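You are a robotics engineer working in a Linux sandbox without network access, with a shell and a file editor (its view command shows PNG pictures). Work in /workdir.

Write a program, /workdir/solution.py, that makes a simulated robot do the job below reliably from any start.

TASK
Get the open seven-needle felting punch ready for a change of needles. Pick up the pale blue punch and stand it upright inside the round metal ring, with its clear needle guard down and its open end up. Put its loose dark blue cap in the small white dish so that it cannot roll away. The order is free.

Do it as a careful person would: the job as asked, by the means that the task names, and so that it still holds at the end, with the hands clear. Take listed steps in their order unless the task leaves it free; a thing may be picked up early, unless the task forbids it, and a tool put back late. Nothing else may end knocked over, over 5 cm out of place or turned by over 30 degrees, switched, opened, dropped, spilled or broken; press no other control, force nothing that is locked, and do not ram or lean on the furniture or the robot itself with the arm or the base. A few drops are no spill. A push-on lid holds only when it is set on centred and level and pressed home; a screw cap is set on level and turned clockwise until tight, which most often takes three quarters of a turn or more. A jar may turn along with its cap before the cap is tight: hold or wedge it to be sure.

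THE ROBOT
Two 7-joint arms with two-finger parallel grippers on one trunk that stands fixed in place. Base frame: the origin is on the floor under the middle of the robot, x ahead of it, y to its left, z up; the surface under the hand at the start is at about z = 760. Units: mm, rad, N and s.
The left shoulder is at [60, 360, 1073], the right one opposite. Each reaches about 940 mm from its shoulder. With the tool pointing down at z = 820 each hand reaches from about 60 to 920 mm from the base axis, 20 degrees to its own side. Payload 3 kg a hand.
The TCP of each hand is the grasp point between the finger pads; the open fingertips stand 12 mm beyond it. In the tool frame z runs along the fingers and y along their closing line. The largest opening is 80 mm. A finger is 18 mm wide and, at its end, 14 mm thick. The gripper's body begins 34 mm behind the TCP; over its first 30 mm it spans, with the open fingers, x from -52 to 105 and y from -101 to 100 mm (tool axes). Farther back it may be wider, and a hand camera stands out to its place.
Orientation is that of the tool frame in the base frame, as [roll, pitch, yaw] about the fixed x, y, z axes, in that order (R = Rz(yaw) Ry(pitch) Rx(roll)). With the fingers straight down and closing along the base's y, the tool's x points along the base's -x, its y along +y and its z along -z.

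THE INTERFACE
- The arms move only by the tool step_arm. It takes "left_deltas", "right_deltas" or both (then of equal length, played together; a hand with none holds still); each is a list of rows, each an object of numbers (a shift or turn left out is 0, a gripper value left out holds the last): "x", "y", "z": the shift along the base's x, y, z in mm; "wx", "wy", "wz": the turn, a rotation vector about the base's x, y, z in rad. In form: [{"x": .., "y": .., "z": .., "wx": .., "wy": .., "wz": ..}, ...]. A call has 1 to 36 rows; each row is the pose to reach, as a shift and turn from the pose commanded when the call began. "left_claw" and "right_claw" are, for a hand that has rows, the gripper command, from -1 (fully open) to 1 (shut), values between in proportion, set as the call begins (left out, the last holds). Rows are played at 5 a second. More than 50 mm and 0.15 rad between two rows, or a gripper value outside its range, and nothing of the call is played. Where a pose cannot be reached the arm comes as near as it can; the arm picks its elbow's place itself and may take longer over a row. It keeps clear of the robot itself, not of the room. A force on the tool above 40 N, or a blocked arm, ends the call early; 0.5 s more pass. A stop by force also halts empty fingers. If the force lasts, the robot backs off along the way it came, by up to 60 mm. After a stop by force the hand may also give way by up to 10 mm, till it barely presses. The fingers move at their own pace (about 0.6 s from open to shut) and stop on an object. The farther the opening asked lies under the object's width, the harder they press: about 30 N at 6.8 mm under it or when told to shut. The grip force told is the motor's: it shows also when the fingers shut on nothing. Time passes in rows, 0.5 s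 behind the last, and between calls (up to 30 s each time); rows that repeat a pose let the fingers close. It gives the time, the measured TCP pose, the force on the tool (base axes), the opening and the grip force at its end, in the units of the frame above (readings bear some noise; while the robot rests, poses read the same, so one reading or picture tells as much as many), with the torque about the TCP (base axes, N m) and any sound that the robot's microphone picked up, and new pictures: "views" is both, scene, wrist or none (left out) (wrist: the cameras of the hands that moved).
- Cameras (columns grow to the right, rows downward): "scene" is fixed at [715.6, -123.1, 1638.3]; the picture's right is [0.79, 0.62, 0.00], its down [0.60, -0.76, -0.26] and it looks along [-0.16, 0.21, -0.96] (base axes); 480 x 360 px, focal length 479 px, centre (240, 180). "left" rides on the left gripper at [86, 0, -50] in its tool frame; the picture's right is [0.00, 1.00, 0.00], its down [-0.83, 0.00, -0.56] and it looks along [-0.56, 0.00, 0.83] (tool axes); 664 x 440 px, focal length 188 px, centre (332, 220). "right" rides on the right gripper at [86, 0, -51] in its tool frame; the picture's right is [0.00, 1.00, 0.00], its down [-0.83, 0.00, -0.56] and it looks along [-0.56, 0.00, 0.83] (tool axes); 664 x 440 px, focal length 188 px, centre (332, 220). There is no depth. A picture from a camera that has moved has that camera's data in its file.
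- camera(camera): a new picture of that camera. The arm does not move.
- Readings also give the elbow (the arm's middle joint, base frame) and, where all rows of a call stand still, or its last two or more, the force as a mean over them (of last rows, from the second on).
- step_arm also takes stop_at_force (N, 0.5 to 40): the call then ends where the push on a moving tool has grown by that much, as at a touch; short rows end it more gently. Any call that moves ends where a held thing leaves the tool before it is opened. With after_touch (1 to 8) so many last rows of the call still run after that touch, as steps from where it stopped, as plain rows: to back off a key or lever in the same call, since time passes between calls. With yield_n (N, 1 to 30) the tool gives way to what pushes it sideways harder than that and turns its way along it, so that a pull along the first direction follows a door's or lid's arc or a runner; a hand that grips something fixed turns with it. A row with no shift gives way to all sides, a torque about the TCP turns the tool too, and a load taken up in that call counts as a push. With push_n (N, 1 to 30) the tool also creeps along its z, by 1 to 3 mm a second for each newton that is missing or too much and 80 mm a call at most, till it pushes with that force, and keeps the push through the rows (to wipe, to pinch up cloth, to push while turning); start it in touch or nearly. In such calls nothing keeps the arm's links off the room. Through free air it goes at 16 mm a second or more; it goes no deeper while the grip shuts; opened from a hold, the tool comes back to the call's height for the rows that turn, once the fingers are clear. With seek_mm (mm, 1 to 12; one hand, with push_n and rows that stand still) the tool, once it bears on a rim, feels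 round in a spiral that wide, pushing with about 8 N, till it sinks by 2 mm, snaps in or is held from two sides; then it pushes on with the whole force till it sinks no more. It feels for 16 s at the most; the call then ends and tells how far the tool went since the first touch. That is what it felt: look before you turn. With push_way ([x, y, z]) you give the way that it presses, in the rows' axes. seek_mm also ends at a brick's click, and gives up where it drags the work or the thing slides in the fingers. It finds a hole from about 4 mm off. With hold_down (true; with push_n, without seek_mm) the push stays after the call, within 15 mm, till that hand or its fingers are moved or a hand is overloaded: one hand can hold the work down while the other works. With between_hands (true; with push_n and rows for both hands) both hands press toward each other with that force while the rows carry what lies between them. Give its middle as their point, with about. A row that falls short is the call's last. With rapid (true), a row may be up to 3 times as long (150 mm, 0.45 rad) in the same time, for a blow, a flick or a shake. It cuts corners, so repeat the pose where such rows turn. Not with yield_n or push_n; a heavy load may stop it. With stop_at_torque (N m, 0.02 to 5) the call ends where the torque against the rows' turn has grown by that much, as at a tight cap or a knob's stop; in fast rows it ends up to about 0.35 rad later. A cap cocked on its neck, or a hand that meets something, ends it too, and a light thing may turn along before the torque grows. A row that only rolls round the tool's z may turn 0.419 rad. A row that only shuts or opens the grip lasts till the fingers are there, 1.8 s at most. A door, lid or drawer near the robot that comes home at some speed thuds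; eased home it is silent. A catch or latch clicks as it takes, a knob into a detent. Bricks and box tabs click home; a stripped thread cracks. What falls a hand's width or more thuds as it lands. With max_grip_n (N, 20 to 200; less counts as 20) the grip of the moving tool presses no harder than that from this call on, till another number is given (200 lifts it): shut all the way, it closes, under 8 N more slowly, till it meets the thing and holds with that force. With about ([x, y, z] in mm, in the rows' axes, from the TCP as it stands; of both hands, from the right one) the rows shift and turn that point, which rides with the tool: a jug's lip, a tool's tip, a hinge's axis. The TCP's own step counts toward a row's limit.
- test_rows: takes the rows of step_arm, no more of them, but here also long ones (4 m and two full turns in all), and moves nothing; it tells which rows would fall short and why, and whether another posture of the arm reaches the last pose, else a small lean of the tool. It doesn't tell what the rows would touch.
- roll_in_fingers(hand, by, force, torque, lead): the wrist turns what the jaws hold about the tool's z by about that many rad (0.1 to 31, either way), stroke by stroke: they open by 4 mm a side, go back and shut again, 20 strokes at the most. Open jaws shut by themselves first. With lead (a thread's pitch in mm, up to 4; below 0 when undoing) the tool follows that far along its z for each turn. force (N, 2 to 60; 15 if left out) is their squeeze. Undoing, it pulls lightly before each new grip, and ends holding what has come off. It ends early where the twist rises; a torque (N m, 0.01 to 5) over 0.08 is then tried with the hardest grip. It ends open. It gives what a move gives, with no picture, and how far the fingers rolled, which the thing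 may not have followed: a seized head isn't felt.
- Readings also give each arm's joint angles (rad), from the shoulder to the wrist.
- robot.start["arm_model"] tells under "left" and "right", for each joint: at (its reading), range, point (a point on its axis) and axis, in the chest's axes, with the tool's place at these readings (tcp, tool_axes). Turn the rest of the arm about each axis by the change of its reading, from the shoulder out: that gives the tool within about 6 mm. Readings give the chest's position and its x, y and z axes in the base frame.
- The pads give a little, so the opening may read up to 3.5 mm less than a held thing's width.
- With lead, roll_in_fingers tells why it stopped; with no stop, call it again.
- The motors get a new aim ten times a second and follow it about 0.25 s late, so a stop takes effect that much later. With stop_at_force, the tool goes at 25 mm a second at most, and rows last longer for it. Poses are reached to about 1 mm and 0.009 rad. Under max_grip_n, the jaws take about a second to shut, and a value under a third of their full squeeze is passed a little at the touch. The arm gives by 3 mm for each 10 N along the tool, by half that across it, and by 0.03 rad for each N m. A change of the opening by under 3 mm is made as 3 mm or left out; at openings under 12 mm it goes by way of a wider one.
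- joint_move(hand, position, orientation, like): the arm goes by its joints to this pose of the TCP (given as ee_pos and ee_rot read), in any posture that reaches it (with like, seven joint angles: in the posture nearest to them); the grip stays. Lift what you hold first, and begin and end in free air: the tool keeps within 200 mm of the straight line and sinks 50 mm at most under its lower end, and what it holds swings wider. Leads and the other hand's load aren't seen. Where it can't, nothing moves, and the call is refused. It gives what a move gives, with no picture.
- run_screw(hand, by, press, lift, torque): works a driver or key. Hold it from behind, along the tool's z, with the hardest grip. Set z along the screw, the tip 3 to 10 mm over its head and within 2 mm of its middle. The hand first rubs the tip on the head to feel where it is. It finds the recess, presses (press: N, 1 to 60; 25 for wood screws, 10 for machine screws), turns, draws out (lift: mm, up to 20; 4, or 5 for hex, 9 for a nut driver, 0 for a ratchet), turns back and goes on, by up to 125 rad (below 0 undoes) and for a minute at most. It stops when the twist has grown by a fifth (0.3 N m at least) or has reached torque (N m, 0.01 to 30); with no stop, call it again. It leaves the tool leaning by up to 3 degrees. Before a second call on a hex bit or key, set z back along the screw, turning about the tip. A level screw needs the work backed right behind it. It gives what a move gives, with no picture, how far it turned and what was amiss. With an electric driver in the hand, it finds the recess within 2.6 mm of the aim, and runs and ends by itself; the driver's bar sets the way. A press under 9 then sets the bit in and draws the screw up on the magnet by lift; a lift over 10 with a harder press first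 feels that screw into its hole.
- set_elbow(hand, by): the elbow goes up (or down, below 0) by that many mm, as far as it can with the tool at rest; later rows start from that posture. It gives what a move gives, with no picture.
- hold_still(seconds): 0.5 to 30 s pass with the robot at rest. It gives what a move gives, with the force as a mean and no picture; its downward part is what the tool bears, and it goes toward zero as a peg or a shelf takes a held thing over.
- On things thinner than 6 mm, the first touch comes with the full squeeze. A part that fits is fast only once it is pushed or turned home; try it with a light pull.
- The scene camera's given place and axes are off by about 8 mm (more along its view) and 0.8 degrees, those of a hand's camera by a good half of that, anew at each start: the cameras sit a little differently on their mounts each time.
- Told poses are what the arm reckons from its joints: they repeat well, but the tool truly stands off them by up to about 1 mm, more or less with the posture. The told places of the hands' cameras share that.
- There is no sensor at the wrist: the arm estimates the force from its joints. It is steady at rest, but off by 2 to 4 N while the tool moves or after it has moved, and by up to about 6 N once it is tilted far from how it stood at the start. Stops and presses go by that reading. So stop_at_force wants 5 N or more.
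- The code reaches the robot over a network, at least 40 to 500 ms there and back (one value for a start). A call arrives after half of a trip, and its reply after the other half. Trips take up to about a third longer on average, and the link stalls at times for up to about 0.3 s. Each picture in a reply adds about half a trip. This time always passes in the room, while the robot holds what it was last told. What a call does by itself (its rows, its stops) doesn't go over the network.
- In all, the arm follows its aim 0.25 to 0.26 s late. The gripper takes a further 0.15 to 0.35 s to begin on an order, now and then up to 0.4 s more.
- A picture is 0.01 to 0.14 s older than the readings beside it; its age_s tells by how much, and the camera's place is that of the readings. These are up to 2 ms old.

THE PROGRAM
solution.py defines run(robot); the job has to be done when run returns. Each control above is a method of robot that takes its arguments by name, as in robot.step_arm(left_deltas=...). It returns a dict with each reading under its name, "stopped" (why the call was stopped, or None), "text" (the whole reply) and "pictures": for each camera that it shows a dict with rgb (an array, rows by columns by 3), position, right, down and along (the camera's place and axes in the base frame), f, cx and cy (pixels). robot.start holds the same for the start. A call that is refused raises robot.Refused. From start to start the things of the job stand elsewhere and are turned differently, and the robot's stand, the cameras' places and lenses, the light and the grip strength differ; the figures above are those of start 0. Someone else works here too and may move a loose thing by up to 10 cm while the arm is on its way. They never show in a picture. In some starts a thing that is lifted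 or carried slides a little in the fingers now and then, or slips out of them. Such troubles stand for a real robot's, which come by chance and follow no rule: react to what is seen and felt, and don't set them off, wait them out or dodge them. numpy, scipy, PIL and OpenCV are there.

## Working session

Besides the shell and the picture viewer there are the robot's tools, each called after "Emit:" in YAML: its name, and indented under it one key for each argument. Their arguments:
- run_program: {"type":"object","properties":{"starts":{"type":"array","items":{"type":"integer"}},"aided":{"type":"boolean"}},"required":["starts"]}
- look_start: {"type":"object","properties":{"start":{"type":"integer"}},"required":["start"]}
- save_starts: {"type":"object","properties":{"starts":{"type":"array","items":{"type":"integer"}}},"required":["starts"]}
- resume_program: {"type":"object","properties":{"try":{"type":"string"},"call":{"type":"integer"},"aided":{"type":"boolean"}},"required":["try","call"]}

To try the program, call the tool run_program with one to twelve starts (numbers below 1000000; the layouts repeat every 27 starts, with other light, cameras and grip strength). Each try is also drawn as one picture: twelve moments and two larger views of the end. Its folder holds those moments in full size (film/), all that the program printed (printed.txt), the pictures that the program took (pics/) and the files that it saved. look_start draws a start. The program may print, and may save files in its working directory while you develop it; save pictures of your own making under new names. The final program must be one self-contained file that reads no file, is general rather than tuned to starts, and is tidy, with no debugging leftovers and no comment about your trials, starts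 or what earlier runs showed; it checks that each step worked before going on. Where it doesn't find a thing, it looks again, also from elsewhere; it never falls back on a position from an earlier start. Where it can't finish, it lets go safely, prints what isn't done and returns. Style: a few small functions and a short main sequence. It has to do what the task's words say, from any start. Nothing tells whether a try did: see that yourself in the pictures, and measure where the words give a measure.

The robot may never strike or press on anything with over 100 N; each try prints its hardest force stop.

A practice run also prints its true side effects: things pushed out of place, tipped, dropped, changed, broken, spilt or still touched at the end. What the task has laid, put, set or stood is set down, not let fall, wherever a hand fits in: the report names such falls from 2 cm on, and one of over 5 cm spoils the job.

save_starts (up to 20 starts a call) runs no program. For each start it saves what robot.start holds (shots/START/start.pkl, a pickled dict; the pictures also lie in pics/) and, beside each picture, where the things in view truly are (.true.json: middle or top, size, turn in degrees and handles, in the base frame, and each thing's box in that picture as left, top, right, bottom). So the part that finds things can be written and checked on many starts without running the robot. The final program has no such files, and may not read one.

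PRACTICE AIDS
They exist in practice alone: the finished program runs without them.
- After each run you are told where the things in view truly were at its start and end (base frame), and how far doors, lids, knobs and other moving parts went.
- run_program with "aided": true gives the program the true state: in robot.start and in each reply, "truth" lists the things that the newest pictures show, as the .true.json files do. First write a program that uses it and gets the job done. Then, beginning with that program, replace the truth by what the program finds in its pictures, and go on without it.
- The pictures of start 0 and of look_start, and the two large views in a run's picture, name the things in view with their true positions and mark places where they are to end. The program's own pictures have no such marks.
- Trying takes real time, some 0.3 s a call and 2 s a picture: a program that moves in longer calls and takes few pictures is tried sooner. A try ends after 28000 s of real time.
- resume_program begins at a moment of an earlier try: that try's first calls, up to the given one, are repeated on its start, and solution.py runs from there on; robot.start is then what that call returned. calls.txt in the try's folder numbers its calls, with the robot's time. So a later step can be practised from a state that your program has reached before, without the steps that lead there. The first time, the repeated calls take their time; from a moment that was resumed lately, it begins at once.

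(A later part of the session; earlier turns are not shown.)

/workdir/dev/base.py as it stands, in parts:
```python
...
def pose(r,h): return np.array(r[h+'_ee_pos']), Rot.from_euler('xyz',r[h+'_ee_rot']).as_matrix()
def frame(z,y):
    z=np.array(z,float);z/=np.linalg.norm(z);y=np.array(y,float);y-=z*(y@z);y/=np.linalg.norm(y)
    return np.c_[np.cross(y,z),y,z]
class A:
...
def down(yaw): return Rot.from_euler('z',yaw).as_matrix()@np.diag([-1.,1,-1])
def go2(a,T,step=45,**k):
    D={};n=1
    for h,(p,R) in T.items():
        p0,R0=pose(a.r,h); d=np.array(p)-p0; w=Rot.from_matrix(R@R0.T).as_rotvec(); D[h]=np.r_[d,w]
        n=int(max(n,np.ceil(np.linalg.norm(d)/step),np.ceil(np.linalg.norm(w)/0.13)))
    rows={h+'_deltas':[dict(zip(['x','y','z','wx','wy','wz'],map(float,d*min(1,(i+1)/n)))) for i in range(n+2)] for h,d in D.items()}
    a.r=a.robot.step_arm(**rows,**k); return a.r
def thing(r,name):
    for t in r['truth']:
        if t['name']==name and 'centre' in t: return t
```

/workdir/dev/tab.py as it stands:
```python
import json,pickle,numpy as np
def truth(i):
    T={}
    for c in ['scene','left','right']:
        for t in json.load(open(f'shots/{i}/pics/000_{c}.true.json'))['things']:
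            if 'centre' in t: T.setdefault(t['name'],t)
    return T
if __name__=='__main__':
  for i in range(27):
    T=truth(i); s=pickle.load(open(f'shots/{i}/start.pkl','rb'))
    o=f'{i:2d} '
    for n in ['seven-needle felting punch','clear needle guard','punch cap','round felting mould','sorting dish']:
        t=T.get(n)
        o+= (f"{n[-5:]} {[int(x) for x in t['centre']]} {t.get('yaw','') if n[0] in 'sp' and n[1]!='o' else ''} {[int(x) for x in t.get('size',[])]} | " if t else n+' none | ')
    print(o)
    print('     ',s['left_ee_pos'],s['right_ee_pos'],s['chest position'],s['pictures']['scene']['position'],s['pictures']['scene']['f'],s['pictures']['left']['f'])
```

Emit:
run_program:
  starts: [0,11,8]
  aided: true

```text
start 0: the program ran to its end; ended at 37 s after 12 calls; force stops 0; side effects: none; picture: runs/005_start0/film.png
truly, at the start (base frame, mm): seven-needle felting punch middle [744.0, 19.0, 786.0], turned 36.0 degrees; round felting mould top [744.0, 192.0, 759.0], turned 75.0 degrees; punch cap middle [689.0, -127.0, 775.0], turned -85.0 degrees; sorting dish middle [524.0, -15.0, 772.0], turned 80.0 degrees; yellow wool tuft middle [721.0, 430.0, 769.0]; lilac wool tuft middle [668.0, 500.0, 771.0]; round felting mould middle [744.0, 192.0, 769.0], turned 75.0 degrees; brown wool tuft middle [791.0, 467.0, 771.0]; white foam block middle [727.0, -253.0, 770.0]; wooden holder handle middle [713.0, -99.0, 773.0], turned -90.0 degrees; kitchen scale tare button middle [664.0, 585.0, 779.0], slid to -0.0 (shut 0.0, open 2.0); slim wooden needle holder middle [713.0, -80.0, 766.0], turned 89.0 degrees; folded pipe cleaner middle [822.0, -194.0, 809.0]; wooden three-needle holder middle [745.0, -99.0, 773.0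], turned -90.0 degrees; leather thumb guard middle [759.0, -137.0, 764.0]; clear needle guard middle [718.0, 55.0, 786.0], slid to -0.0 (shut 0.0, open 22.0)
truly, at the end (base frame, mm): seven-needle felting punch middle [744.0, 19.0, 786.0], turned 36.0 degrees; round felting mould top [744.0, 192.0, 759.0], turned 75.0 degrees; punch cap middle [689.0, -127.0, 775.0], turned -85.0 degrees; sorting dish middle [524.0, -15.0, 772.0], turned 80.0 degrees; clear needle guard middle [718.0, 55.0, 786.0], slid to -0.0 (shut 0.0, open 22.0); guard lock collar middle [726.0, 45.0, 786.0], turned to -0.0 degrees (shut 0.0, open 60.0); felting pad middle [783.0, 16.0, 766.0]; round felting mould middle [744.0, 192.0, 769.0], turned 75.0 degrees; square shade card middle [824.0, 62.0, 772.0], its own corners [[761.0, 64.0, 772.0], [826.0, 0.0, 772.0], [886.0, 60.0, 772.0], [821.0, 124.0, 772.0]], 100% lying open; slim wooden needle holder middle [713.0, -80.0, 766.0], turned 89.0 degrees; wooden holder handle middle [713.0, -99.0, 773.0], turned -90.0 degrees; needle peg middle [756.0, -82.0, 766.0], turned 89.0 degrees; short felting needle middle [777.0, -81.0, 766.0], turned 89.0 degrees; wooden three-needle holder middle [745.0, -99.0, 773.0], turned -90.0 degrees; holder needle middle [780.0, -98.0, 778.0], turned -90.0 degrees; holder needle middle [780.0, -95.0, 771.0], turned -90.0 degrees
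truly, parts that move: kitchen scale tare button slides from 0 (shut) to 2 (open) mm: -0 at the start, -0 to -0 on the way, -0 at the end; clear needle guard slides from 0 (shut) to 22 (open) mm: -0 at the start, -0 to -0 on the way, -0 at the end; guard lock collar turns from 0 (shut) to 60 (open) degrees: -0 at the start, -0 to -0 on the way, -0 at the end

start 11: the program ran to its end; ended at 35 s after 12 calls; force stops 0; side effects: none; picture: runs/005_start11/film.png
truly, at the start (base frame, mm): seven-needle felting punch middle [794.0, 19.0, 786.0], turned 36.0 degrees; round felting mould top [762.0, 195.0, 759.0], turned -132.0 degrees; punch cap middle [739.0, -126.0, 775.0], turned -85.0 degrees; sorting dish middle [569.0, -111.0, 772.0], turned -92.0 degrees; round felting mould middle [762.0, 195.0, 769.0], turned -132.0 degrees; clear needle guard middle [768.0, 55.0, 786.0], slid to -0.0 (shut 0.0, open 22.0); white foam block middle [777.0, -252.0, 770.0]; guard lock collar middle [776.0, 45.0, 786.0], turned to -0.0 degrees (shut 0.0, open 60.0); wooden holder handle middle [763.0, -99.0, 773.0], turned -90.0 degrees; leaf-printed paper sheet middle [846.0, -283.0, 761.0], its own corners [[698.0, -147.0, 761.0], [671.0, -381.0, 761.0], [994.0, -418.0, 761.0], [1021.0, -185.0, 761.0]], 100% lying open; tea-stained paper sheet middle [846.0, -281.0, 760.0], its own corners [[697.0, -147.0, 760.0], [672.0, -381.0, 760.0], [996.0, -415.0, 760.0], [1020.0, -182.0, 760.0]], 100% lying open; folded pipe cleaner middle [872.0, -194.0, 809.0]; leather thumb guard middle [809.0, -136.0, 764.0]; slim wooden needle holder middle [763.0, -80.0, 766.0], turned 89.0 degrees; red wool scrap middle [870.0, -213.0, 786.0]; felting pad middle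 [833.0, 16.0, 766.0]
truly, at the end (base frame, mm): seven-needle felting punch middle [794.0, 19.0, 786.0], turned 36.0 degrees; round felting mould top [762.0, 195.0, 759.0], turned -132.0 degrees; punch cap middle [739.0, -126.0, 775.0], turned -85.0 degrees; sorting dish middle [569.0, -111.0, 772.0], turned -92.0 degrees; clear needle guard middle [768.0, 55.0, 786.0], slid to -0.0 (shut 0.0, open 22.0); guard lock collar middle [776.0, 45.0, 786.0], turned to -0.0 degrees (shut 0.0, open 60.0); round felting mould middle [762.0, 195.0, 769.0], turned -132.0 degrees; felting pad middle [833.0, 16.0, 766.0]; square shade card middle [874.0, 62.0, 772.0], its own corners [[811.0, 64.0, 772.0], [876.0, 0.0, 772.0], [936.0, 60.0, 772.0], [871.0, 125.0, 772.0]], 100% lying open; slim wooden needle holder middle [763.0, -80.0, 766.0], turned 89.0 degrees; wooden holder handle middle [763.0, -99.0, 773.0], turned -90.0 degrees; needle peg middle [806.0, -82.0, 766.0], turned 89.0 degrees; short felting needle middle [827.0, -81.0, 766.0], turned 89.0 degrees; wooden three-needle holder middle [795.0, -99.0, 773.0], turned -90.0 degrees; holder needle middle [830.0, -98.0, 778.0], turned -90.0 degrees; holder needle middle [830.0, -95.0, 771.0], turned -90.0 degrees
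truly, parts that move: clear needle guard slides from 0 (shut) to 22 (open) mm: -0 at the start, -0 to -0 on the way, -0 at the end; guard lock collar turns from 0 (shut) to 60 (open) degrees: -0 at the start, -0 to -0 on the way, -0 at the end; kitchen scale tare button slides from 0 (shut) to 2 (open) mm: -0 at the start, -0 to -0 on the way, -0 at the end

start 8: the program ran to its end; ended at 32 s after 12 calls; force stops 0; side effects: none; picture: runs/005_start8/film.png
truly, at the start (base frame, mm): seven-needle felting punch middle [844.0, -31.0, 786.0], turned 36.0 degrees; round felting mould top [507.0, 217.0, 759.0], turned -108.0 degrees; punch cap middle [789.0, -177.0, 775.0], turned -85.0 degrees; sorting dish middle [628.0, -405.0, 772.0], turned 82.0 degrees; round felting mould middle [507.0, 217.0, 769.0], turned -108.0 degrees; clear needle guard middle [818.0, 5.0, 786.0], slid to -0.0 (shut 0.0, open 22.0); guard lock collar middle [826.0, -5.0, 786.0], turned to -0.0 degrees (shut 0.0, open 60.0); yellow wool tuft middle [821.0, 380.0, 769.0]; lilac wool tuft middle [767.0, 450.0, 771.0]; white foam block middle [827.0, -303.0, 770.0]; felting pad middle [883.0, -34.0, 766.0]; square shade card middle [924.0, 12.0, 772.0], its own corners [[861.0, 14.0, 772.0], [926.0, -50.0, 772.0], [986.0, 10.0, 772.0], [921.0, 74.0, 772.0]], 100% lying open; brown wool tuft middle [891.0, 417.0, 771.0]
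truly, at the end (base frame, mm): seven-needle felting punch middle [844.0, -31.0, 786.0], turned 36.0 degrees; punch cap middle [789.0, -177.0, 775.0], turned -85.0 degrees; sorting dish middle [628.0, -405.0, 772.0], turned 82.0 degrees; clear needle guard middle [818.0, 5.0, 786.0], slid to -0.0 (shut 0.0, open 22.0); guard lock collar middle [826.0, -5.0, 786.0], turned to -0.0 degrees (shut 0.0, open 60.0); felting pad middle [883.0, -34.0, 766.0]; square shade card middle [924.0, 12.0, 772.0], its own corners [[861.0, 14.0, 772.0], [926.0, -50.0, 772.0], [986.0, 10.0, 772.0], [921.0, 74.0, 772.0]], 100% lying open; slim wooden needle holder middle [813.0, -130.0, 766.0], turned 89.0 degrees; wooden holder handle middle [813.0, -149.0, 773.0], turned -90.0 degrees; needle peg middle [856.0, -132.0, 766.0], turned 89.0 degrees; short felting needle middle [877.0, -131.0, 766.0], turned 89.0 degrees; wooden three-needle holder middle [845.0, -149.0, 773.0], turned -90.0 degrees; holder needle middle [880.0, -148.0, 778.0], turned -90.0 degrees; holder needle middle [880.0, -145.0, 771.0], turned -90.0 degrees; painted needle pot middle [943.0, -146.0, 788.0], turned -70.0 degrees; blue wool roving middle [1018.0, -37.0, 792.0]
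truly, parts that move: clear needle guard slides from 0 (shut) to 22 (open) mm: -0 at the start, -0 to -0 on the way, -0 at the end; guard lock collar turns from 0 (shut) to 60 (open) degrees: -0 at the start, -0 to -0 on the way, -0 at the end; kitchen scale tare button slides from 0 (shut) to 2 (open) mm: -0 at the start, -0 to -0 on the way, -0 at the end
```

```bash
cd /workdir; cat > dev/cal.py <<'E'
import numpy as np,cv2,pickle,sys,time
from scipy.spatial.transform import Rotation as Rot
from scipy.optimize import least_squares
from base import pose,thing
TABLE=760.
class View:
    def __init__(s,pic,mount=np.zeros(6)):
        s.pic=pic; s.rgb=pic['rgb']; A=np.c_[pic['right'],pic['down'],pic['along']]
        s.pos=pic['position']+A@mount[:3]; s.A=A@Rot.from_rotvec(mount[3:]).as_matrix(); s.f=pic['f']; s.c=np.array([pic['cx'],pic['cy']])-0.5
    def project(s,P):
        q=(np.asarray(P)-s.pos)@s.A; return s.c+s.f*q[...,:2]/np.maximum(q[...,2:],1e-3)
    def on_plane(s,px,z):
        px=np.asarray(px,float); d=np.concatenate([(px-s.c)/s.f,np.ones(px.shape[:-1]+(1,))],-1)@s.A.T
        return s.pos+d*(z-s.pos[2])/d[...,2:]
    def plan(s,img,o,shape,res,z):
        X,Y=np.meshgrid(o[0]+res*np.arange(shape[0]),o[1]+res*np.arange(shape[1]),indexing='ij')
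        uv=s.project(np.stack([X,Y,X*0+z],-1)).astype(np.float32)
        return cv2.remap(img,uv[...,0],uv[...,1],cv2.INTER_CUBIC,borderValue=0)
def clear(v):
    m=np.ones(v.rgb.shape[:2],np.float32);m[370:]=0;m[262:,120:285]=0;m[262:,380:545]=0;return m
def calibrate(pics,centre,verbose=True):
    mount=np.zeros(6);res=1.0;N=440;o=np.array(centre)-N*res/2
    for search in (26,5):
        V=[View(p,mount) for p in pics];G=[];M=[]
        for v in V:
            g=v.plan(np.log(v.rgb.astype(np.float32).mean(2)+10),o,(N,N),res,TABLE)
            G.append(cv2.GaussianBlur(g,(0,0),1.2)-cv2.GaussianBlur(g,(0,0),5))
            rgb=cv2.GaussianBlur(v.rgb.astype(np.float32),(0,0),1)+1
            wood=(rgb[...,0]/rgb[...,2]>1.25)&(rgb[...,0]/rgb[...,1]>1.1)
            M.append(v.plan(clear(v)*wood,o,(N,N),res,TABLE)>0.5)
        pairs=[];h=22
        for i,j in ((0,1),(0,2),(1,2)):
            a=[];b=[]
            for x in range(h+search,N-h-search,20):
                for y in range(h+search,N-h-search,20):
                    w=np.s_[x-h:x+h+1,y-h:y+h+1]
                    if M[i][w].mean()<.99 or M[j][w].mean()<.99: continue
                    c=cv2.matchTemplate(G[j][x-h-search:x+h+search+1,y-h-search:y+h+search+1],G[i][w],cv2.TM_CCOEFF_NORMED)
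                    u,v=np.unravel_index(c.argmax(),c.shape)
                    if c[u,v]<.6 or not(0<u<2*search and 0<v<2*search): continue
                    du=.5*(c[u-1,v]-c[u+1,v])/(c[u-1,v]-2*c[u,v]+c[u+1,v]);dv=.5*(c[u,v-1]-c[u,v+1])/(c[u,v-1]-2*c[u,v]+c[u,v+1])
                    a.append([*(o+res*np.array([x,y])),TABLE]);b.append([*(o+res*np.array([x+u+du-search,y+v+dv-search])),TABLE])
            if a: pairs.append((i,j,V[i].project(a),V[j].project(b)))
        def resid(m):
            W=[View(p,m) for p in pics]
            return np.concatenate([(W[i].on_plane(a,TABLE)-W[j].on_plane(b,TABLE))[:,:2].ravel() for i,j,a,b in pairs]+[m[:3]/5,m[3:]/.008])
        for fs in (3,.7): mount=least_squares(resid,mount,loss='cauchy',f_scale=fs,x_scale=[1,1,1,.005,.005,.005]).x
        e=np.abs(resid(mount))
        if verbose: print('  n',[len(p[2]) for p in pairs],'med',np.median(e).round(2),'in',(e<1).mean().round(2),mount[:3].round(1),np.degrees(mount[3:]).round(2))
    return mount
def load(d):
    L=dict(pickle.load(open(d+'/log.pkl','rb')));m={}
    for h,s in(('left',1),('right',-1)):
        m[h]=calibrate([L[k]['pictures'][h] for k in('survey','cal1','cal2')],(570,200*s))
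    return L,m
if __name__=='__main__':
    out=[]
    for st in (0,11,8):
        t=time.time();L,m=load(f'../runs/005_start{st}');print(time.time()-t)
        pickle.dump((L,m),open(f'L{st}.pkl','wb'))
        row=[]
        for tag,h,name,z in(('cap1','right','punch cap',775.5),('cap2','right','punch cap',775.5),('cap3','right','punch cap',775.5),('punch2','left','seven-needle felting punch',786),('ring','left','round felting mould',778)):
            c=np.array(thing(L['survey'],name)['centre']);v=View(L[tag]['pictures'][h],m[h])
            im=v.plan(v.rgb,c[:2]-60,(300,300),.4,z).copy()
            for k in range(0,300,25):
                for l in range(0,300,25): cv2.circle(im,(k,l),2 if k==l==150 else 1,(0,255,0),-1)
            row.append(im)
        out.append(np.hstack(row))
    cv2.imwrite('v.png',np.vstack(out)[...,::-1])
E
cd dev; python3 cal.py
```

```text
  n [234, 233, 185] med 0.11 in 0.99 [ 0.8 -3.1 -1.3] [-0.2  -0.16  0.04]
  n [256, 254, 187] med 0.09 in 0.98 [ 0.8 -3.  -1.3] [-0.19 -0.16  0.03]
  n [162, 145, 109] med 0.07 in 0.98 [-0.1 -2.  -3.7] [0.11 0.21 0.15]
  n [180, 161, 113] med 0.07 in 0.98 [-0.1 -2.  -3.6] [0.12 0.22 0.14]
5.6276795864105225
  n [223, 230, 194] med 0.24 in 0.91 [-3.3 -2.9  3. ] [ 0.31 -0.03 -0.07]
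  n [240, 250, 201] med 0.25 in 0.9 [-3.2 -2.9  2.8] [ 0.3  -0.05 -0.08]
  n [160, 147, 112] med 0.13 in 0.94 [-0.3  0.9  3.7] [-0.14  0.03  0.14]
  n [172, 150, 100] med 0.13 in 0.96 [-0.2  0.8  3.8] [-0.15  0.02  0.11]
5.315650939941406
  n [231, 216, 169] med 0.1 in 0.96 [-2.5  4.6 -2.1] [-0.21  0.1  -0.27]
  n [249, 241, 187] med 0.09 in 0.98 [-2.5  4.6 -2.1] [-0.21  0.08 -0.25]
  n [225, 213, 168] med 0.1 in 0.96 [-0.7  4.4 -3.3] [0.09 0.69 0.13]
  n [239, 221, 182] med 0.08 in 0.99 [-0.7  4.4 -3.3] [0.09 0.68 0.14]
5.99574089050293
```

View /workdir/dev/v.png

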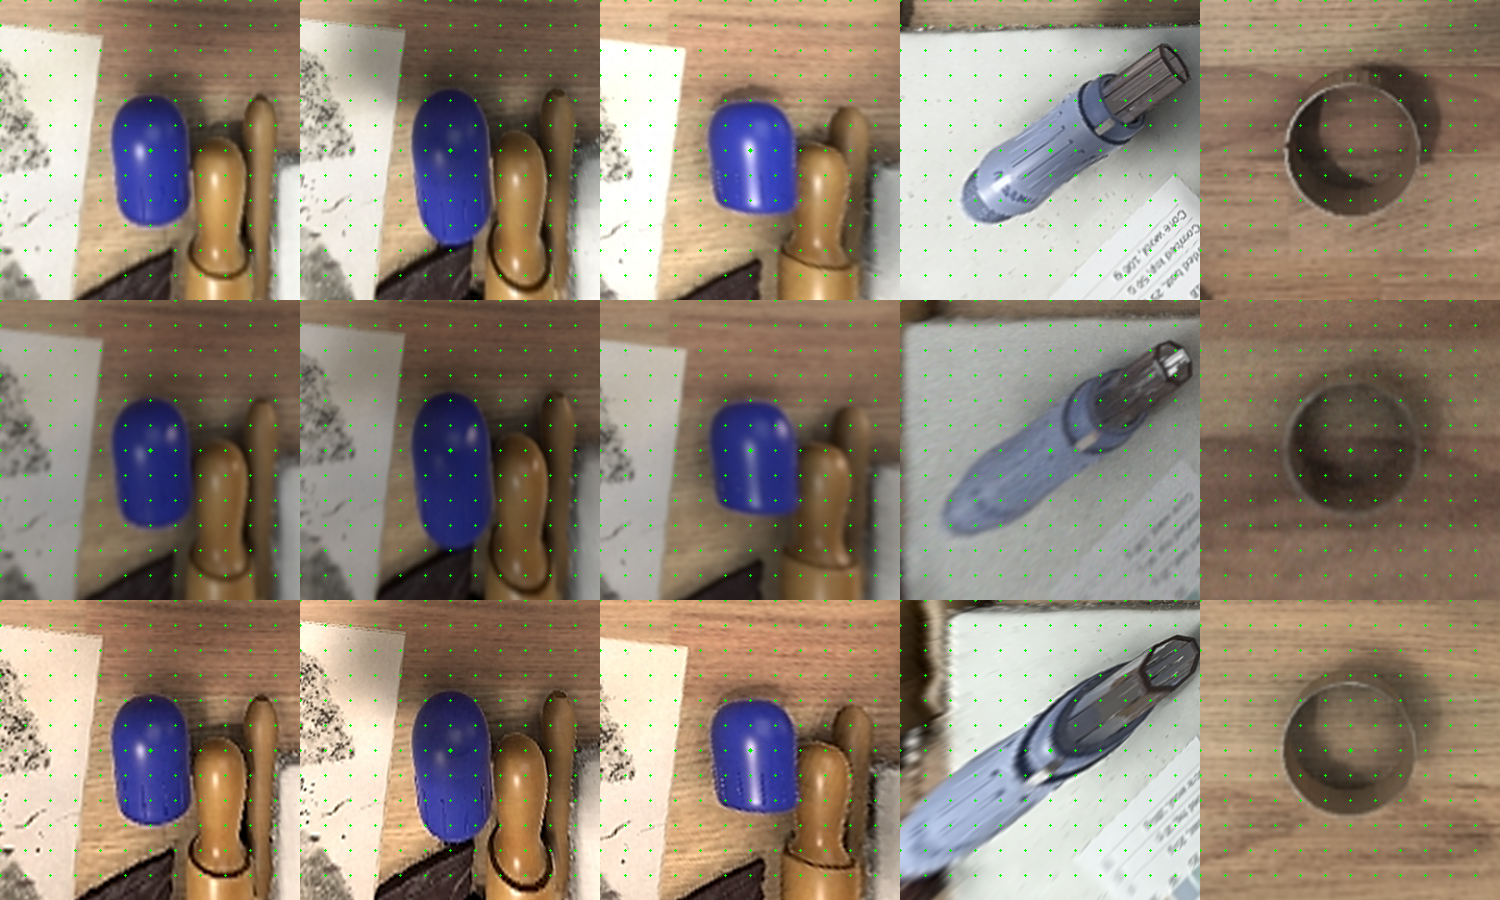

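```bash
cd /workdir; cat > dev/col.py <<'E'
import pickle,numpy as np,cv2,os
from cal import View
os.chdir('..')
import sys; sys.path.append('dev')
from tab import truth
def ch(rgb):
    l=np.log(rgb.astype(float)+4); return np.stack([l[...,2]-l[...,0],l[...,1]-(l[...,0]+l[...,2])/2,l.mean(-1)],-1)
out=[]
for i in range(27):
    s=pickle.load(open(f'shots/{i}/start.pkl','rb'));T=truth(i)
    for h in('left','right','scene'):
        v=View(s['pictures'][h]);C=ch(v.rgb)
        P=np.array(T['seven-needle felting punch']['centre'])
        def at(p,k=2):
            u,w=v.project(p).round().astype(int)
            if not(5<u<C.shape[1]-5 and 5<w<(275 if h!='scene' else 355)): return np.full(3,np.nan)
            return np.median(C[w-k:w+k+1,u-k:u+k+1].reshape(-1,3),0)
        c=C[:260].reshape(-1,3);m=(c[:,0]<-.15)&(c[:,2]>3.8);wood=np.median(c[m],0)
        out.append([wood,at(P),at(P+[-20,-55,-14]),at(T['punch cap']['centre'],1),at(T['sorting dish']['centre'],4),at(P+[-76,481,-10],1)])
O=np.array(out).reshape(27,3,6,3)
np.set_printoptions(precision=2,suppress=True,linewidth=150)
for name,X in(('wrist',O[:,:2].reshape(-1,6,3)),('scene',O[:,2])):
  for k,n in enumerate(['wood','punch','pad','cap','dish','lilac']):
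    print(name,n,'abs',np.nanpercentile(X[:,k],[3,50,97],axis=0).T.ravel(),'rel',np.nanpercentile(X[:,k]-X[:,0],[3,50,97],axis=0).T.ravel())
E
cd dev; python3 col.py
cat > prof.py <<'E'
import pickle,numpy as np,cv2
from cal import *
out=[]
L,m=pickle.load(open('L0.pkl','rb'))
import json
def load_pic(f):
    d=json.load(open(f+'.json'));d={k:np.array(v) for k,v in d.items()};d['rgb']=cv2.imread(f+'.png')[...,::-1];return d
def axial(v,c,a,L0=-45,L1=75,res=.125):
    # plane through the axis, facing the camera
    n=np.cross(a,v.pos-c);n/=np.linalg.norm(n)
    S,T=np.meshgrid(np.arange(L0,L1,res),np.arange(-20,20,res));uv=v.project(c+S[...,None]*a+T[...,None]*n).astype(np.float32)
    im=cv2.remap(np.ascontiguousarray(v.rgb),uv[...,0],uv[...,1],cv2.INTER_CUBIC)
    for s in range(L0+5,L1,5):
        for t in range(-15,20,5): cv2.circle(im,(int((s-L0)/res),int((t+20)/res)),2 if s%10==0 and t==0 else 1,(255,0,0) if s==0 else (0,255,0),-1)
    return im
a=np.array([-.588,.809,0]);c=np.array([744,19,786.])
A=axial(View(L['punch3']['pictures']['left'],m['left']),c,a)
B=axial(View(load_pic('../runs/003_start0/pics/010_left'),m['left']),c,a)
Cc=axial(View(load_pic('../runs/003_start0/pics/001_right'),m['right']),c,a)
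D=axial(View(L['cap3']['pictures']['right'],m['right']),np.array([689,-126.6,775.3]),np.array([-.996,-.087,0]),-30,30)
A=axial(View(L['cap3']['pictures']['right'],m['right']),c,a)
E_=axial(View(L['cap1']['pictures']['right'],m['right']),np.array([689,-126.6,775.3]),np.array([-.996,-.087,0]),-30,30)
B=axial(View(load_pic('../runs/003_start0/pics/003_right'),m['right']),c,a)
cv2.imwrite('v.png',np.vstack([np.hstack([B,D]),np.hstack([Cc,E_])])[...,::-1])
E
python3 prof.py
```

```text
wrist wood abs [-0.54 -0.38 -0.3  -0.01  0.01  0.04  4.63  4.93  5.19] rel [0. 0. 0. 0. 0. 0. 0. 0. 0.]
wrist punch abs [ 0.12  0.28  0.37 -0.06 -0.04 -0.02  4.86  5.19  5.43] rel [ 0.58  0.66  0.71 -0.06 -0.05 -0.03  0.03  0.22  0.37]
wrist pad abs [-0.14  0.    0.08  0.    0.01  0.03  5.18  5.43  5.56] rel [ 0.34  0.4   0.47 -0.02  0.    0.01  0.32  0.47  0.57]
wrist cap abs [ 0.55  0.84  1.14 -0.45 -0.33 -0.25  3.45  4.46  4.85] rel [ 0.94  1.25  1.54 -0.47 -0.36 -0.24 -1.31 -0.56 -0.18]
wrist dish abs [-0.21 -0.06  0.05 -0.    0.02  0.04  5.12  5.38  5.56] rel [ 0.3   0.33  0.38 -0.01  0.01  0.02  0.16  0.44  0.57]
wrist lilac abs [-0.06  0.11  0.17 -0.19 -0.17 -0.14  4.53  4.9   5.13] rel [ 0.46  0.49  0.52 -0.2  -0.18 -0.16 -0.2  -0.05  0.08]
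scene wood abs [-0.5  -0.39 -0.31 -0.01  0.01  0.03  4.67  4.8   5.06] rel [0. 0. 0. 0. 0. 0. 0. 0. 0.]
scene punch abs [-0.    0.29  0.34 -0.06 -0.04  0.02  4.86  5.1   5.37] rel [ 0.42  0.66  0.73 -0.07 -0.05  0.    0.13  0.27  0.48]
scene pad abs [-0.08  0.02  0.11 -0.    0.01  0.03  5.09  5.35  5.53] rel [ 0.36  0.41  0.44 -0.01  0.    0.02  0.41  0.53  0.65]
scene cap abs [-0.42  0.89  1.21 -0.45 -0.33  0.05  4.06  4.42  5.  ] rel [-0.06  1.25  1.56 -0.45 -0.34  0.04 -0.84 -0.41  0.11]
scene dish abs [-0.15 -0.06  0.    0.01  0.02  0.04  5.03  5.3   5.49] rel [ 0.3   0.34  0.36 -0.    0.01  0.03  0.25  0.46  0.65]
scene lilac abs [-0.29  0.06  0.16 -0.2  -0.17  0.01  4.2   4.79  5.21] rel [ 0.14  0.48  0.53 -0.2  -0.19 -0.   -0.52  0.02  0.33]
```

View /workdir/dev/v.png

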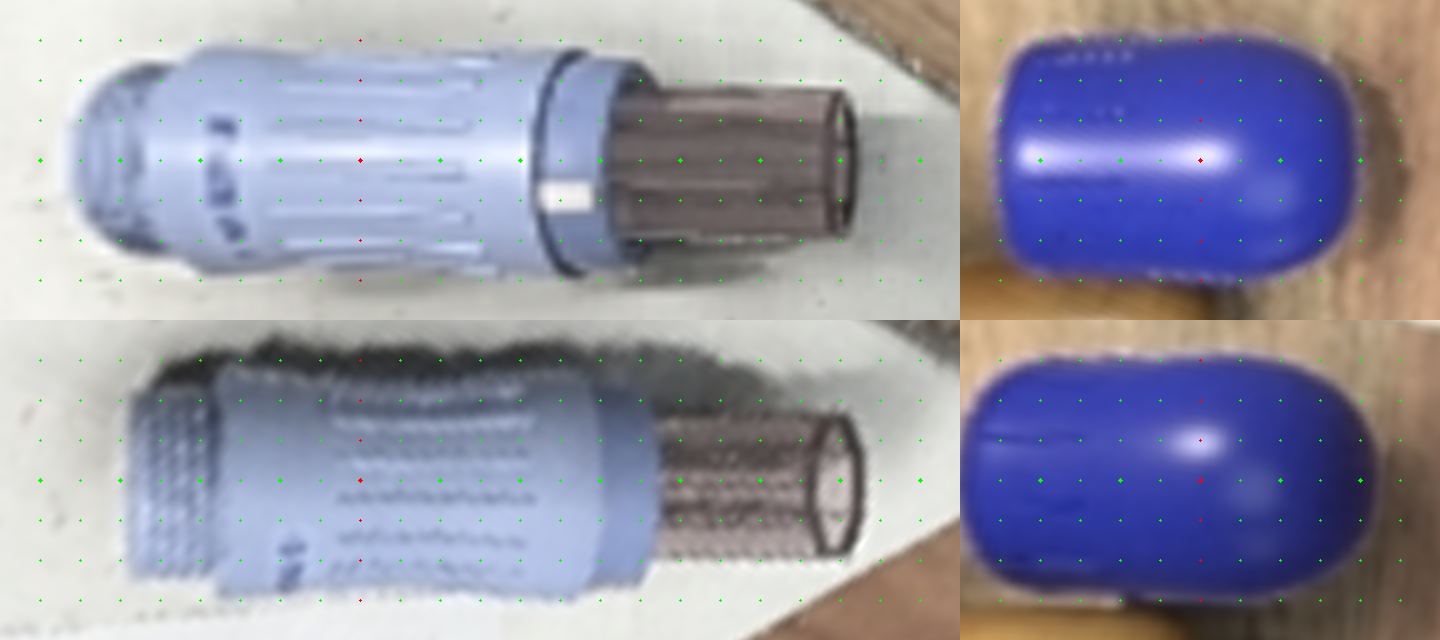

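```bash
cd /workdir; cat > dev/cambox.py <<'E'
import json,numpy as np,cv2
from cal import View
d=json.load(open('../runs/004_start0/pics/005_right.json'));d={k:np.array(v) for k,v in d.items()};d['rgb']=None
v=View(d,np.array([-0.1,-2,-3.6,0.002,0.004,0.0025]))
for X,Y in[(577,97),(600,73),(632,113),(610,132),(812,78),(806,138),(792,140)]:
    px=np.array([(X-468)/1.3+150,Y/1.3]);r=v.A@np.r_[(px-v.c)/v.f,1];p=v.pos+r*(105-v.pos[1])/r[1];print(np.round([559.8-p[0],950.5-p[2]]))
E
(cd dev; python3 cambox.py)
cat dev/base.py > solution.py; cat >> solution.py <<'E'
def run(robot):
    a=A(robot); dn=np.array([0,0,-1.]); up=-dn
    def claw(w): return 1-w/40
    def mv(h,p,R=None,step=40,hold=1,**k):
        p0,R0=pose(a.r,h); R=R0 if R is None else R
        d=np.r_[np.array(p)-p0,Rot.from_matrix(R@R0.T).as_rotvec()]
        n=int(max(1,np.ceil(np.linalg.norm(d[:3])/step),np.ceil(np.linalg.norm(d[3:])/0.12)))
        rows=[dict(zip(['x','y','z','wx','wy','wz'],map(float,d*min(1,(i+1)/n)))) for i in range(n+hold)]
        r=a.r=robot.step_arm(**{h+'_deltas':rows},**k)
        print(h[0],np.round(p),'err',np.round(r[h+'_ee_pos']-np.array(p),1),r['stopped'],'w',r[h+'_width'],r[h+'_grasp_force'],'F',r[h+'_ft_force'],np.round(r[h+'_joint angles'],1))
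        return r
    def grip(h,w,**k): return mv(h,pose(a.r,h)[0],hold=4,**{h+'_claw':claw(w)},**k)
    def see(name):
        t=thing(a.r,name); print('   ',name,t and (t['centre'],t.get('yaw'),t.get('tilt'))); return t
    go2(a,{'left':([500,250,1050],down(0)),'right':([500,-200,1050],down(0))},views='both')
    r=a.r
    P=np.array(see('seven-needle felting punch')['centre']);C=np.array(see('punch cap')['centre']);G=np.array(see('round felting mould')['centre']);Di=np.array(see('sorting dish')['centre'])
    ax=np.array([-.996,-.087,0]);R=frame(dn,np.cross(dn,ax)); print(R[:,0])
    g=C+ax*13.5+[0,0.5,3.5]
    mv('right',g+up*50,R,right_claw=claw(38),views='wrist');see('punch cap')
    mv('right',g,step=6,stop_at_force=6,views='wrist')
    grip('right',0,max_grip_n=20,views='wrist');see('punch cap')
    mv('right',g+ax*15+up*1,step=4,views='wrist');see('punch cap')
    grip('right',38,views='wrist');see('punch cap')
    mv('right',g,step=4);grip('right',0,views='wrist');see('punch cap')
    mv('right',g+up*50,step=15,views='wrist');see('punch cap')
    mv('right',[*Di[:2],830],step=25,views='wrist');see('punch cap')
    mv('right',[*Di[:2],790],step=10)
    mv('right',[*Di[:2],776],step=1,stop_at_force=5,views='wrist');see('punch cap')
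    grip('right',42);mv('right',[*Di[:2],880],step=15,views='wrist');see('punch cap')
    mv('right',[450,-380,1000],down(0),right_claw=-1)
    N='seven-needle felting punch'
    ax=np.array([-0.588,0.809,0]);th=np.radians(0 if P[0]<780 else 15 if P[0]<820 else 30)
    R=frame(dn*np.cos(th)-ax*np.sin(th),np.cross(dn,ax))
    g=P+ax*4+up*2
    mv('left',g+up*70,R,left_claw=claw(48),views='wrist')
    mv('left',g,step=6,stop_at_force=6,views='wrist')
    grip('left',0,max_grip_n=25,views='wrist');see(N)
    mv('left',g+up*70,step=15,views='wrist');see(N)
    S=np.array([560,200,776.3]);Y=Rot.from_euler('z',np.radians(-60)).as_matrix();R=Y@R;ax=Y@ax
    mv('left',S+up*80,R,step=25,views='wrist');see(N)
    mv('left',S+up*5,step=12)
    mv('left',S-up*5,step=.5,stop_at_force=5,views='wrist');see(N)
    grip('left',40,views='wrist');see(N)
    mv('left',S+up*100,step=15,views='wrist');see(N)
    mv('left',S+up*100,down(0));th=np.radians(20)
    R=frame(dn*np.cos(th)+ax*np.sin(th),-np.cross(dn,ax))
    mv('left',S+up*70,R,left_claw=claw(48),views='wrist');t=see(N)
    g=np.array(t['centre'])+up*2
    mv('left',g,step=6,stop_at_force=6,views='wrist')
    grip('left',0,max_grip_n=25,views='wrist');see(N)
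    mv('left',g+up*110,step=15,views='wrist');see(N)
    R=Rot.from_rotvec(np.cross(ax,dn)*np.pi/2).as_matrix()@R
    mv('left',g+up*110,R,views='both');see(N)
    mv('left',[*G[:2],870],step=25,views='both');see(N)
    mv('left',[*G[:2],824],step=8,views='both');see(N)
    mv('left',[*G[:2],814],step=.5,stop_at_force=5,views='both');see(N);see('clear needle guard')
    grip('left',60,views='both');see(N)
    mv('left',pose(a.r,'left')[0]-R[:,2]*60,step=10,views='both');see(N)
    mv('left',pose(a.r,'left')[0]+up*100,step=25,views='both');see(N)
E
```

```text
[105. -68.]
[ 87. -81.]
[ 69. -59.]
[ 86. -48.]
[-52. -79.]
[-55. -45.]
[-45. -44.]
```

Emit:
run_program:
  starts: [0]
  aided: true

```text
start 0: the program ran to its end; ended at 107 s after 36 calls; force stops 0; side effects: none; picture: runs/006_start0/film.png
truly, at the start (base frame, mm): seven-needle felting punch middle [744.0, 19.0, 786.0], turned 36.0 degrees; round felting mould top [744.0, 192.0, 759.0], turned 75.0 degrees; punch cap middle [689.0, -127.0, 775.0], turned -85.0 degrees; sorting dish middle [524.0, -15.0, 772.0], turned 80.0 degrees; yellow wool tuft middle [721.0, 430.0, 769.0]; lilac wool tuft middle [668.0, 500.0, 771.0]; round felting mould middle [744.0, 192.0, 769.0], turned 75.0 degrees; brown wool tuft middle [791.0, 467.0, 771.0]; white foam block middle [727.0, -253.0, 770.0]; wooden holder handle middle [713.0, -99.0, 773.0], turned -90.0 degrees; kitchen scale tare button middle [664.0, 585.0, 779.0], slid to -0.0 (shut 0.0, open 2.0); slim wooden needle holder middle [713.0, -80.0, 766.0], turned 89.0 degrees; folded pipe cleaner middle [822.0, -194.0, 809.0]; wooden three-needle holder middle [745.0, -99.0, 773.0], turned -90.0 degrees; leather thumb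 guard middle [759.0, -137.0, 764.0]; clear needle guard middle [718.0, 55.0, 786.0], slid to -0.0 (shut 0.0, open 22.0)
truly, at the end (base frame, mm): seven-needle felting punch middle [745.0, 190.0, 821.0], turned -40.0 degrees; round felting mould top [744.0, 192.0, 759.0], turned 75.0 degrees; punch cap middle [521.0, -8.0, 779.0], turned -85.0 degrees; sorting dish middle [524.0, -15.0, 772.0], turned 80.0 degrees; guard lock collar middle [745.0, 190.0, 789.0], turned to 0.0 degrees (shut 0.0, open 60.0); clear needle guard middle [745.0, 190.0, 776.0], slid to -0.0 (shut 0.0, open 22.0); round felting mould middle [744.0, 192.0, 769.0], turned 75.0 degrees; square shade card middle [824.0, 62.0, 772.0], its own corners [[761.0, 64.0, 772.0], [826.0, 0.0, 772.0], [886.0, 60.0, 772.0], [821.0, 124.0, 772.0]], 100% lying open; yellow wool tuft middle [721.0, 430.0, 769.0]; ivory wool tuft middle [948.0, 91.0, 826.0]; pipe cleaner armature middle [943.0, 74.0, 825.0]; felting pad middle [783.0, 16.0, 766.0]; brown wool tuft middle [791.0, 467.0, 771.0]; blue wool roving middle [918.0, 13.0, 792.0]; cream wool fleece middle [928.0, -24.0, 834.0]; lilac wool tuft middle [668.0, 500.0, 771.0]
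truly, parts that move: kitchen scale tare button slides from 0 (shut) to 2 (open) mm: -0 at the start, -0 to -0 on the way, -0 at the end; clear needle guard slides from 0 (shut) to 22 (open) mm: -0 at the start, -0 to 3.1 on the way, -0 at the end; guard lock collar turns from 0 (shut) to 60 (open) degrees: -0 at the start, -0 to -0 on the way, 0 at the end
 0.0 F [2.4, -0.2, 2.0] [-0.1  0.5  0.3  2.3 -0.4  0.4 -1.4]
    seven-needle felting punch ([558.0, 197.0, 774.0], -24.0, 90)
l [560. 200. 876.] err [ 0.3 -0.1  0.1] None w 40.0 0.0 F [1.6, 1.3, 1.9] [-0.2  0.3  0.5  2.3 -0.2  0.6 -1.5]
    seven-needle felting punch ([558.0, 197.0, 774.0], -24.0, 90)
l [560. 200. 876.] err [-0.1  0.4 -0.2] None w 40.0 0.1 F [2.6, 0.6, 1.8] [ 0.1  0.3  0.2  2.3 -0.1  0.6  0.4]
l [560. 200. 846.] err [ 0.4 -0.4  0. ] None w 48.0 0.0 F [1.1, 0.8, 0.9] [ 0.6  0.3 -0.2  2.3 -0.6  0.6  2. ]
    seven-needle felting punch ([558.0, 197.0, 774.0], -24.0, 90)
l [558. 197. 776.] err [-0.4  0.8  0.6] None w 48.0 0.0 F [3.9, 1.5, 3.3] [ 0.7  0.5 -0.4  2.3 -0.4  0.4  2. ]
l [558. 198. 777.] err [0. 0. 0.] None w 26.4 22.9 F [3.8, 1.6, 2.7] [ 0.7  0.5 -0.4  2.3 -0.4  0.4  2. ]
    seven-needle felting punch ([558.0, 197.0, 774.0], -25.0, 90)
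l [558. 197. 886.] err [-0.1 -0.4  0.3] None w 26.4 23.0 F [2.1, 0.7, -0.7] [ 0.9  0.3 -0.5  2.3 -0.4  0.6  1.9]
    seven-needle felting punch ([558.0, 196.0, 884.0], -25.0, 90)
l [558. 197. 886.] err [ 0.   0.2 -0.1] None w 26.4 23.0 F [2.8, 2.1, 3.6] [ 0.1  0.6 -0.1  2.   1.1  1.6  0.5]
    seven-needle felting punch ([558.0, 195.0, 887.0], -40.0, 1)
l [744. 192. 870.] err [ 0.  -0.2 -0.5] None w 26.4 22.9 F [2.4, 4.2, 3.7] [-0.   1.2 -0.1  1.   1.1  1.8  0.9]
    seven-needle felting punch ([743.0, 190.0, 870.0], -40.0, 1)
l [744. 192. 824.] err [ 0.  -0.2  0.1] None w 26.4 22.8 F [2.3, 3.5, 2.3] [-0.   1.3 -0.   0.9  1.1  1.7  0.9]
    seven-needle felting punch ([743.0, 190.0, 825.0], -40.0, 1)
l [744. 192. 814.] err [0.7 0.2 3. ] stopped in row 20 (left hand): the force on the tool changed by as much as was asked; the commanded pose now lies on the row's line, as far along as the tool got w 26.4 22.3 F [3.5, 3.3, 5.3] [-0.   1.3 -0.   0.8  1.1  1.7  0.9]
    seven-needle felting punch ([744.0, 190.0, 818.0], -40.0, 1)
    clear needle guard ([744.0, 190.0, 777.0], None, None)
l [745. 192. 817.] err [0.  0.  0.1] None w 60.4 0.0 F [3.6, 3.3, 4.4] [-0.   1.3 -0.   0.8  1.1  1.7  0.9]
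    seven-needle felting punch ([745.0, 190.0, 821.0], -40.0, 0)
l [768. 244. 838.] err [-6.3 -8.3 -3.5] None w 60.4 0.0 F [2.7, 5.0, 2.9] [-0.1  1.5  0.   0.5  1.   1.9  1. ]
    seven-needle felting punch ([745.0, 190.0, 821.0], -40.0, 0)
l [761. 235. 934.] err [ 0.  -0.2  0.3] None w 60.4 0.0 F [1.3, 0.7, 2.5] [-0.1  1.2  0.   0.8  1.   1.9  1. ]
    seven-needle felting punch ([745.0, 190.0, 821.0], -40.0, 0)
```

```bash
cd /workdir; head -42 runs/006_start0/printed.txt | cut -c1-190 | sed 's/the force on the tool changed.*got/TOUCH/; s/seven-needle felting//'; ls runs/006_start0/pics/*.png | xargs -n1 basename | tr '\n' ' '
```

```text
     punch ([744.0, 19.0, 786.0], 36.0, 90)
    punch cap ([689.0, -127.0, 775.0], -85.0, 90)
    round felting mould ([744.0, 192.0, 769.0], 75.0, 0)
    sorting dish ([524.0, -15.0, 772.0], 80.0, 0)
[-0.99620673 -0.08701806 -0.        ]
r [ 676. -128.  828.] err [ 0.4 -0.2 -0.2] None w 37.6 0.1 F [-0.4, -0.1, 1.4] [ 0.3  0.7  0.1  1.8 -0.1  0.7  0.3]
    punch cap ([689.0, -127.0, 775.0], -85.0, 90)
r [ 676. -128.  778.] err [-0.1 -0.   0.3] None w 37.6 0.0 F [-1.7, -0.5, 0.7] [ 0.3  0.8  0.1  1.8 -0.1  0.6  0.3]
r [ 676. -128.  779.] err [0. 0. 0.] None w 29.6 17.5 F [-1.8, -0.5, 0.8] [ 0.3  0.8  0.1  1.8 -0.1  0.6  0.3]
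    punch cap ([689.0, -126.0, 775.0], -85.0, 90)
r [ 661. -129.  780.] err [-0.1 -0.   0.2] None w 29.6 18.0 F [-0.2, -0.6, -1.2] [ 0.3  0.7  0.1  1.8 -0.1  0.6  0.4]
    punch cap ([674.0, -127.0, 776.0], -85.0, 90)
r [ 660. -129.  780.] err [-0.1  0.1 -0.1] None w 37.6 0.0 F [-0.1, -0.6, -1.2] [ 0.3  0.7  0.1  1.8 -0.1  0.6  0.4]
    punch cap ([674.0, -129.0, 776.0], -85.0, 90)
r [ 676. -128.  778.] err [ 0.  -0.2  0. ] None w 37.6 0.0 F [-2.6, -1.9, 1.4] [ 0.3  0.8  0.1  1.8 -0.1  0.6  0.3]
r [ 676. -128.  778.] err [0.  0.  0.1] None w 29.6 17.3 F [-2.9, -2.1, 1.4] [ 0.3  0.8  0.1  1.8 -0.1  0.6  0.3]
    punch cap ([673.0, -128.0, 775.0], -85.0, 90)
r [ 676. -128.  828.] err [-0.4  0.7 -0.2] None w 29.6 18.2 F [0.4, 0.2, -0.6] [ 0.3  0.7  0.1  1.8 -0.1  0.7  0.3]
    punch cap ([673.0, -127.0, 825.0], -85.0, 90)
r [524. -15. 830.] err [0.3 0.  0.1] None w 29.6 18.2 F [-1.3, 0.6, -0.1] [ 0.5  0.5  0.2  2.1 -0.1  0.6  0.6]
    punch cap ([522.0, -15.0, 827.0], -85.0, 90)
r [524. -15. 790.] err [ 0.5 -0.5  0. ] None w 29.6 17.9 F [-1.6, -1.3, -0.5] [ 0.5  0.6  0.1  2.1 -0.1  0.5  0.6]
r [524. -15. 776.] err [0.1 0.4 5.4] stopped in row 11 (right hand): the force on the tool changed by as much as was asked; the commanded pose now lies on the row's line, as far along as the
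    punch cap ([522.0, -14.0, 778.0], -85.0, 90)
r [524. -15. 781.] err [0.1 0.  0.1] None w 41.6 0.0 F [-1.3, -1.2, 1.5] [ 0.5  0.6  0.1  2.1 -0.2  0.5  0.7]
r [524. -15. 880.] err [-0.5 -0.4 -0.3] None w 41.6 0.1 F [-0.5, -0.8, -0.5] [ 0.5  0.4  0.2  2.1 -0.1  0.7  0.6]
    punch cap ([521.0, -8.0, 779.0], -85.0, 90)
r [ 450 -380 1000] err [ 0.2 -0.3 -0.3] None w 79.6 0.0 F [-1.8, 0.5, 0.1] [ 0.1 -0.4 -0.1  2.7 -0.1  0.9 -0. ]
l [742.  22. 858.] err [-1.3 -0.3 -0.8] None w 48.0 0.0 F [0.4, -0.1, 2.6] [ 0.3  0.9  0.2  1.2 -0.2  1.  -0.4]
l [742.  22. 788.] err [ 1.3 -0.1  0.7] None w 48.0 0.1 F [1.9, 1.0, -2.0] [ 0.3  1.1  0.2  1.1 -0.2  0.9 -0.4]
l [743.  22. 789.] err [0.1 0.  0.2] None w 26.0 22.7 F [2.2, 1.2, -1.9] [ 0.3  1.1  0.2  1.1 -0.2  0.9 -0.4]
     punch ([745.0, 19.0, 786.0], 36.0, 90)
l [742.  22. 858.] err [-0.5  0.4 -0.3] None w 26.0 23.3 F [0.0, -0.6, 1.6] [ 0.3  0.9  0.2  1.2 -0.2  1.  -0.4]
     punch ([743.0, 20.0, 855.0], 36.0, 90)
l [560. 200. 856.] err [0.5 0.  0.5] None w 26.0 23.3 F [3.2, 1.4, 0.6] [-0.2  0.3  0.4  2.3 -0.3  0.6 -1.5]
     punch ([559.0, 197.0, 854.0], -24.0, 90)
l [560. 200. 781.] err [-0.4 -0.2 -0.8] None w 26.0 22.8 F [1.8, -0.5, 3.4] [-0.1  0.5  0.3  2.3 -0.4  0.4 -1.4]
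l [560. 200. 771.] err [-0.2 -0.3  5.7] stopped in row 11 (left hand): the force on the tool changed by as much as was asked; the commanded pose now lies on the row's line, as far along as t
     punch ([559.0, 197.0, 774.0], -23.0, 90)
l [560. 200. 777.] err [0.  0.1 0. ] None w 40.0 0.0 F [2.4, -0.2, 2.0] [-0.1  0.5  0.3  2.3 -0.4  0.4 -1.4]
     punch ([558.0, 197.0, 774.0], -24.0, 90)
l [560. 200. 876.] err [ 0.3 -0.1  0.1] None w 40.0 0.0 F [1.6, 1.3, 1.9] [-0.2  0.3  0.5  2.3 -0.2  0.6 -1.5]
000_left.png 000_right.png 000_scene.png 001_left.png 001_right.png 001_scene.png 002_right.png 003_right.png 005_right.png 006_right.png 007_right.png 010_right.png 011_right.png 013_right.png 016_right.png 019_right.png 022_left.png 023_left.png 025_left.png 026_left.png 028_left.png 031_left.png 032_left.png 034_left.png 037_left.png 038_left.png 040_left.png 041_left.png 043_left.png 043_scene.png 044_left.png 044_scene.png 045_left.png 045_scene.png 046_left.png 046_scene.png 047_left.png 047_scene.png 048_left.png 048_scene.png 049_left.png 049_scene.png 
```

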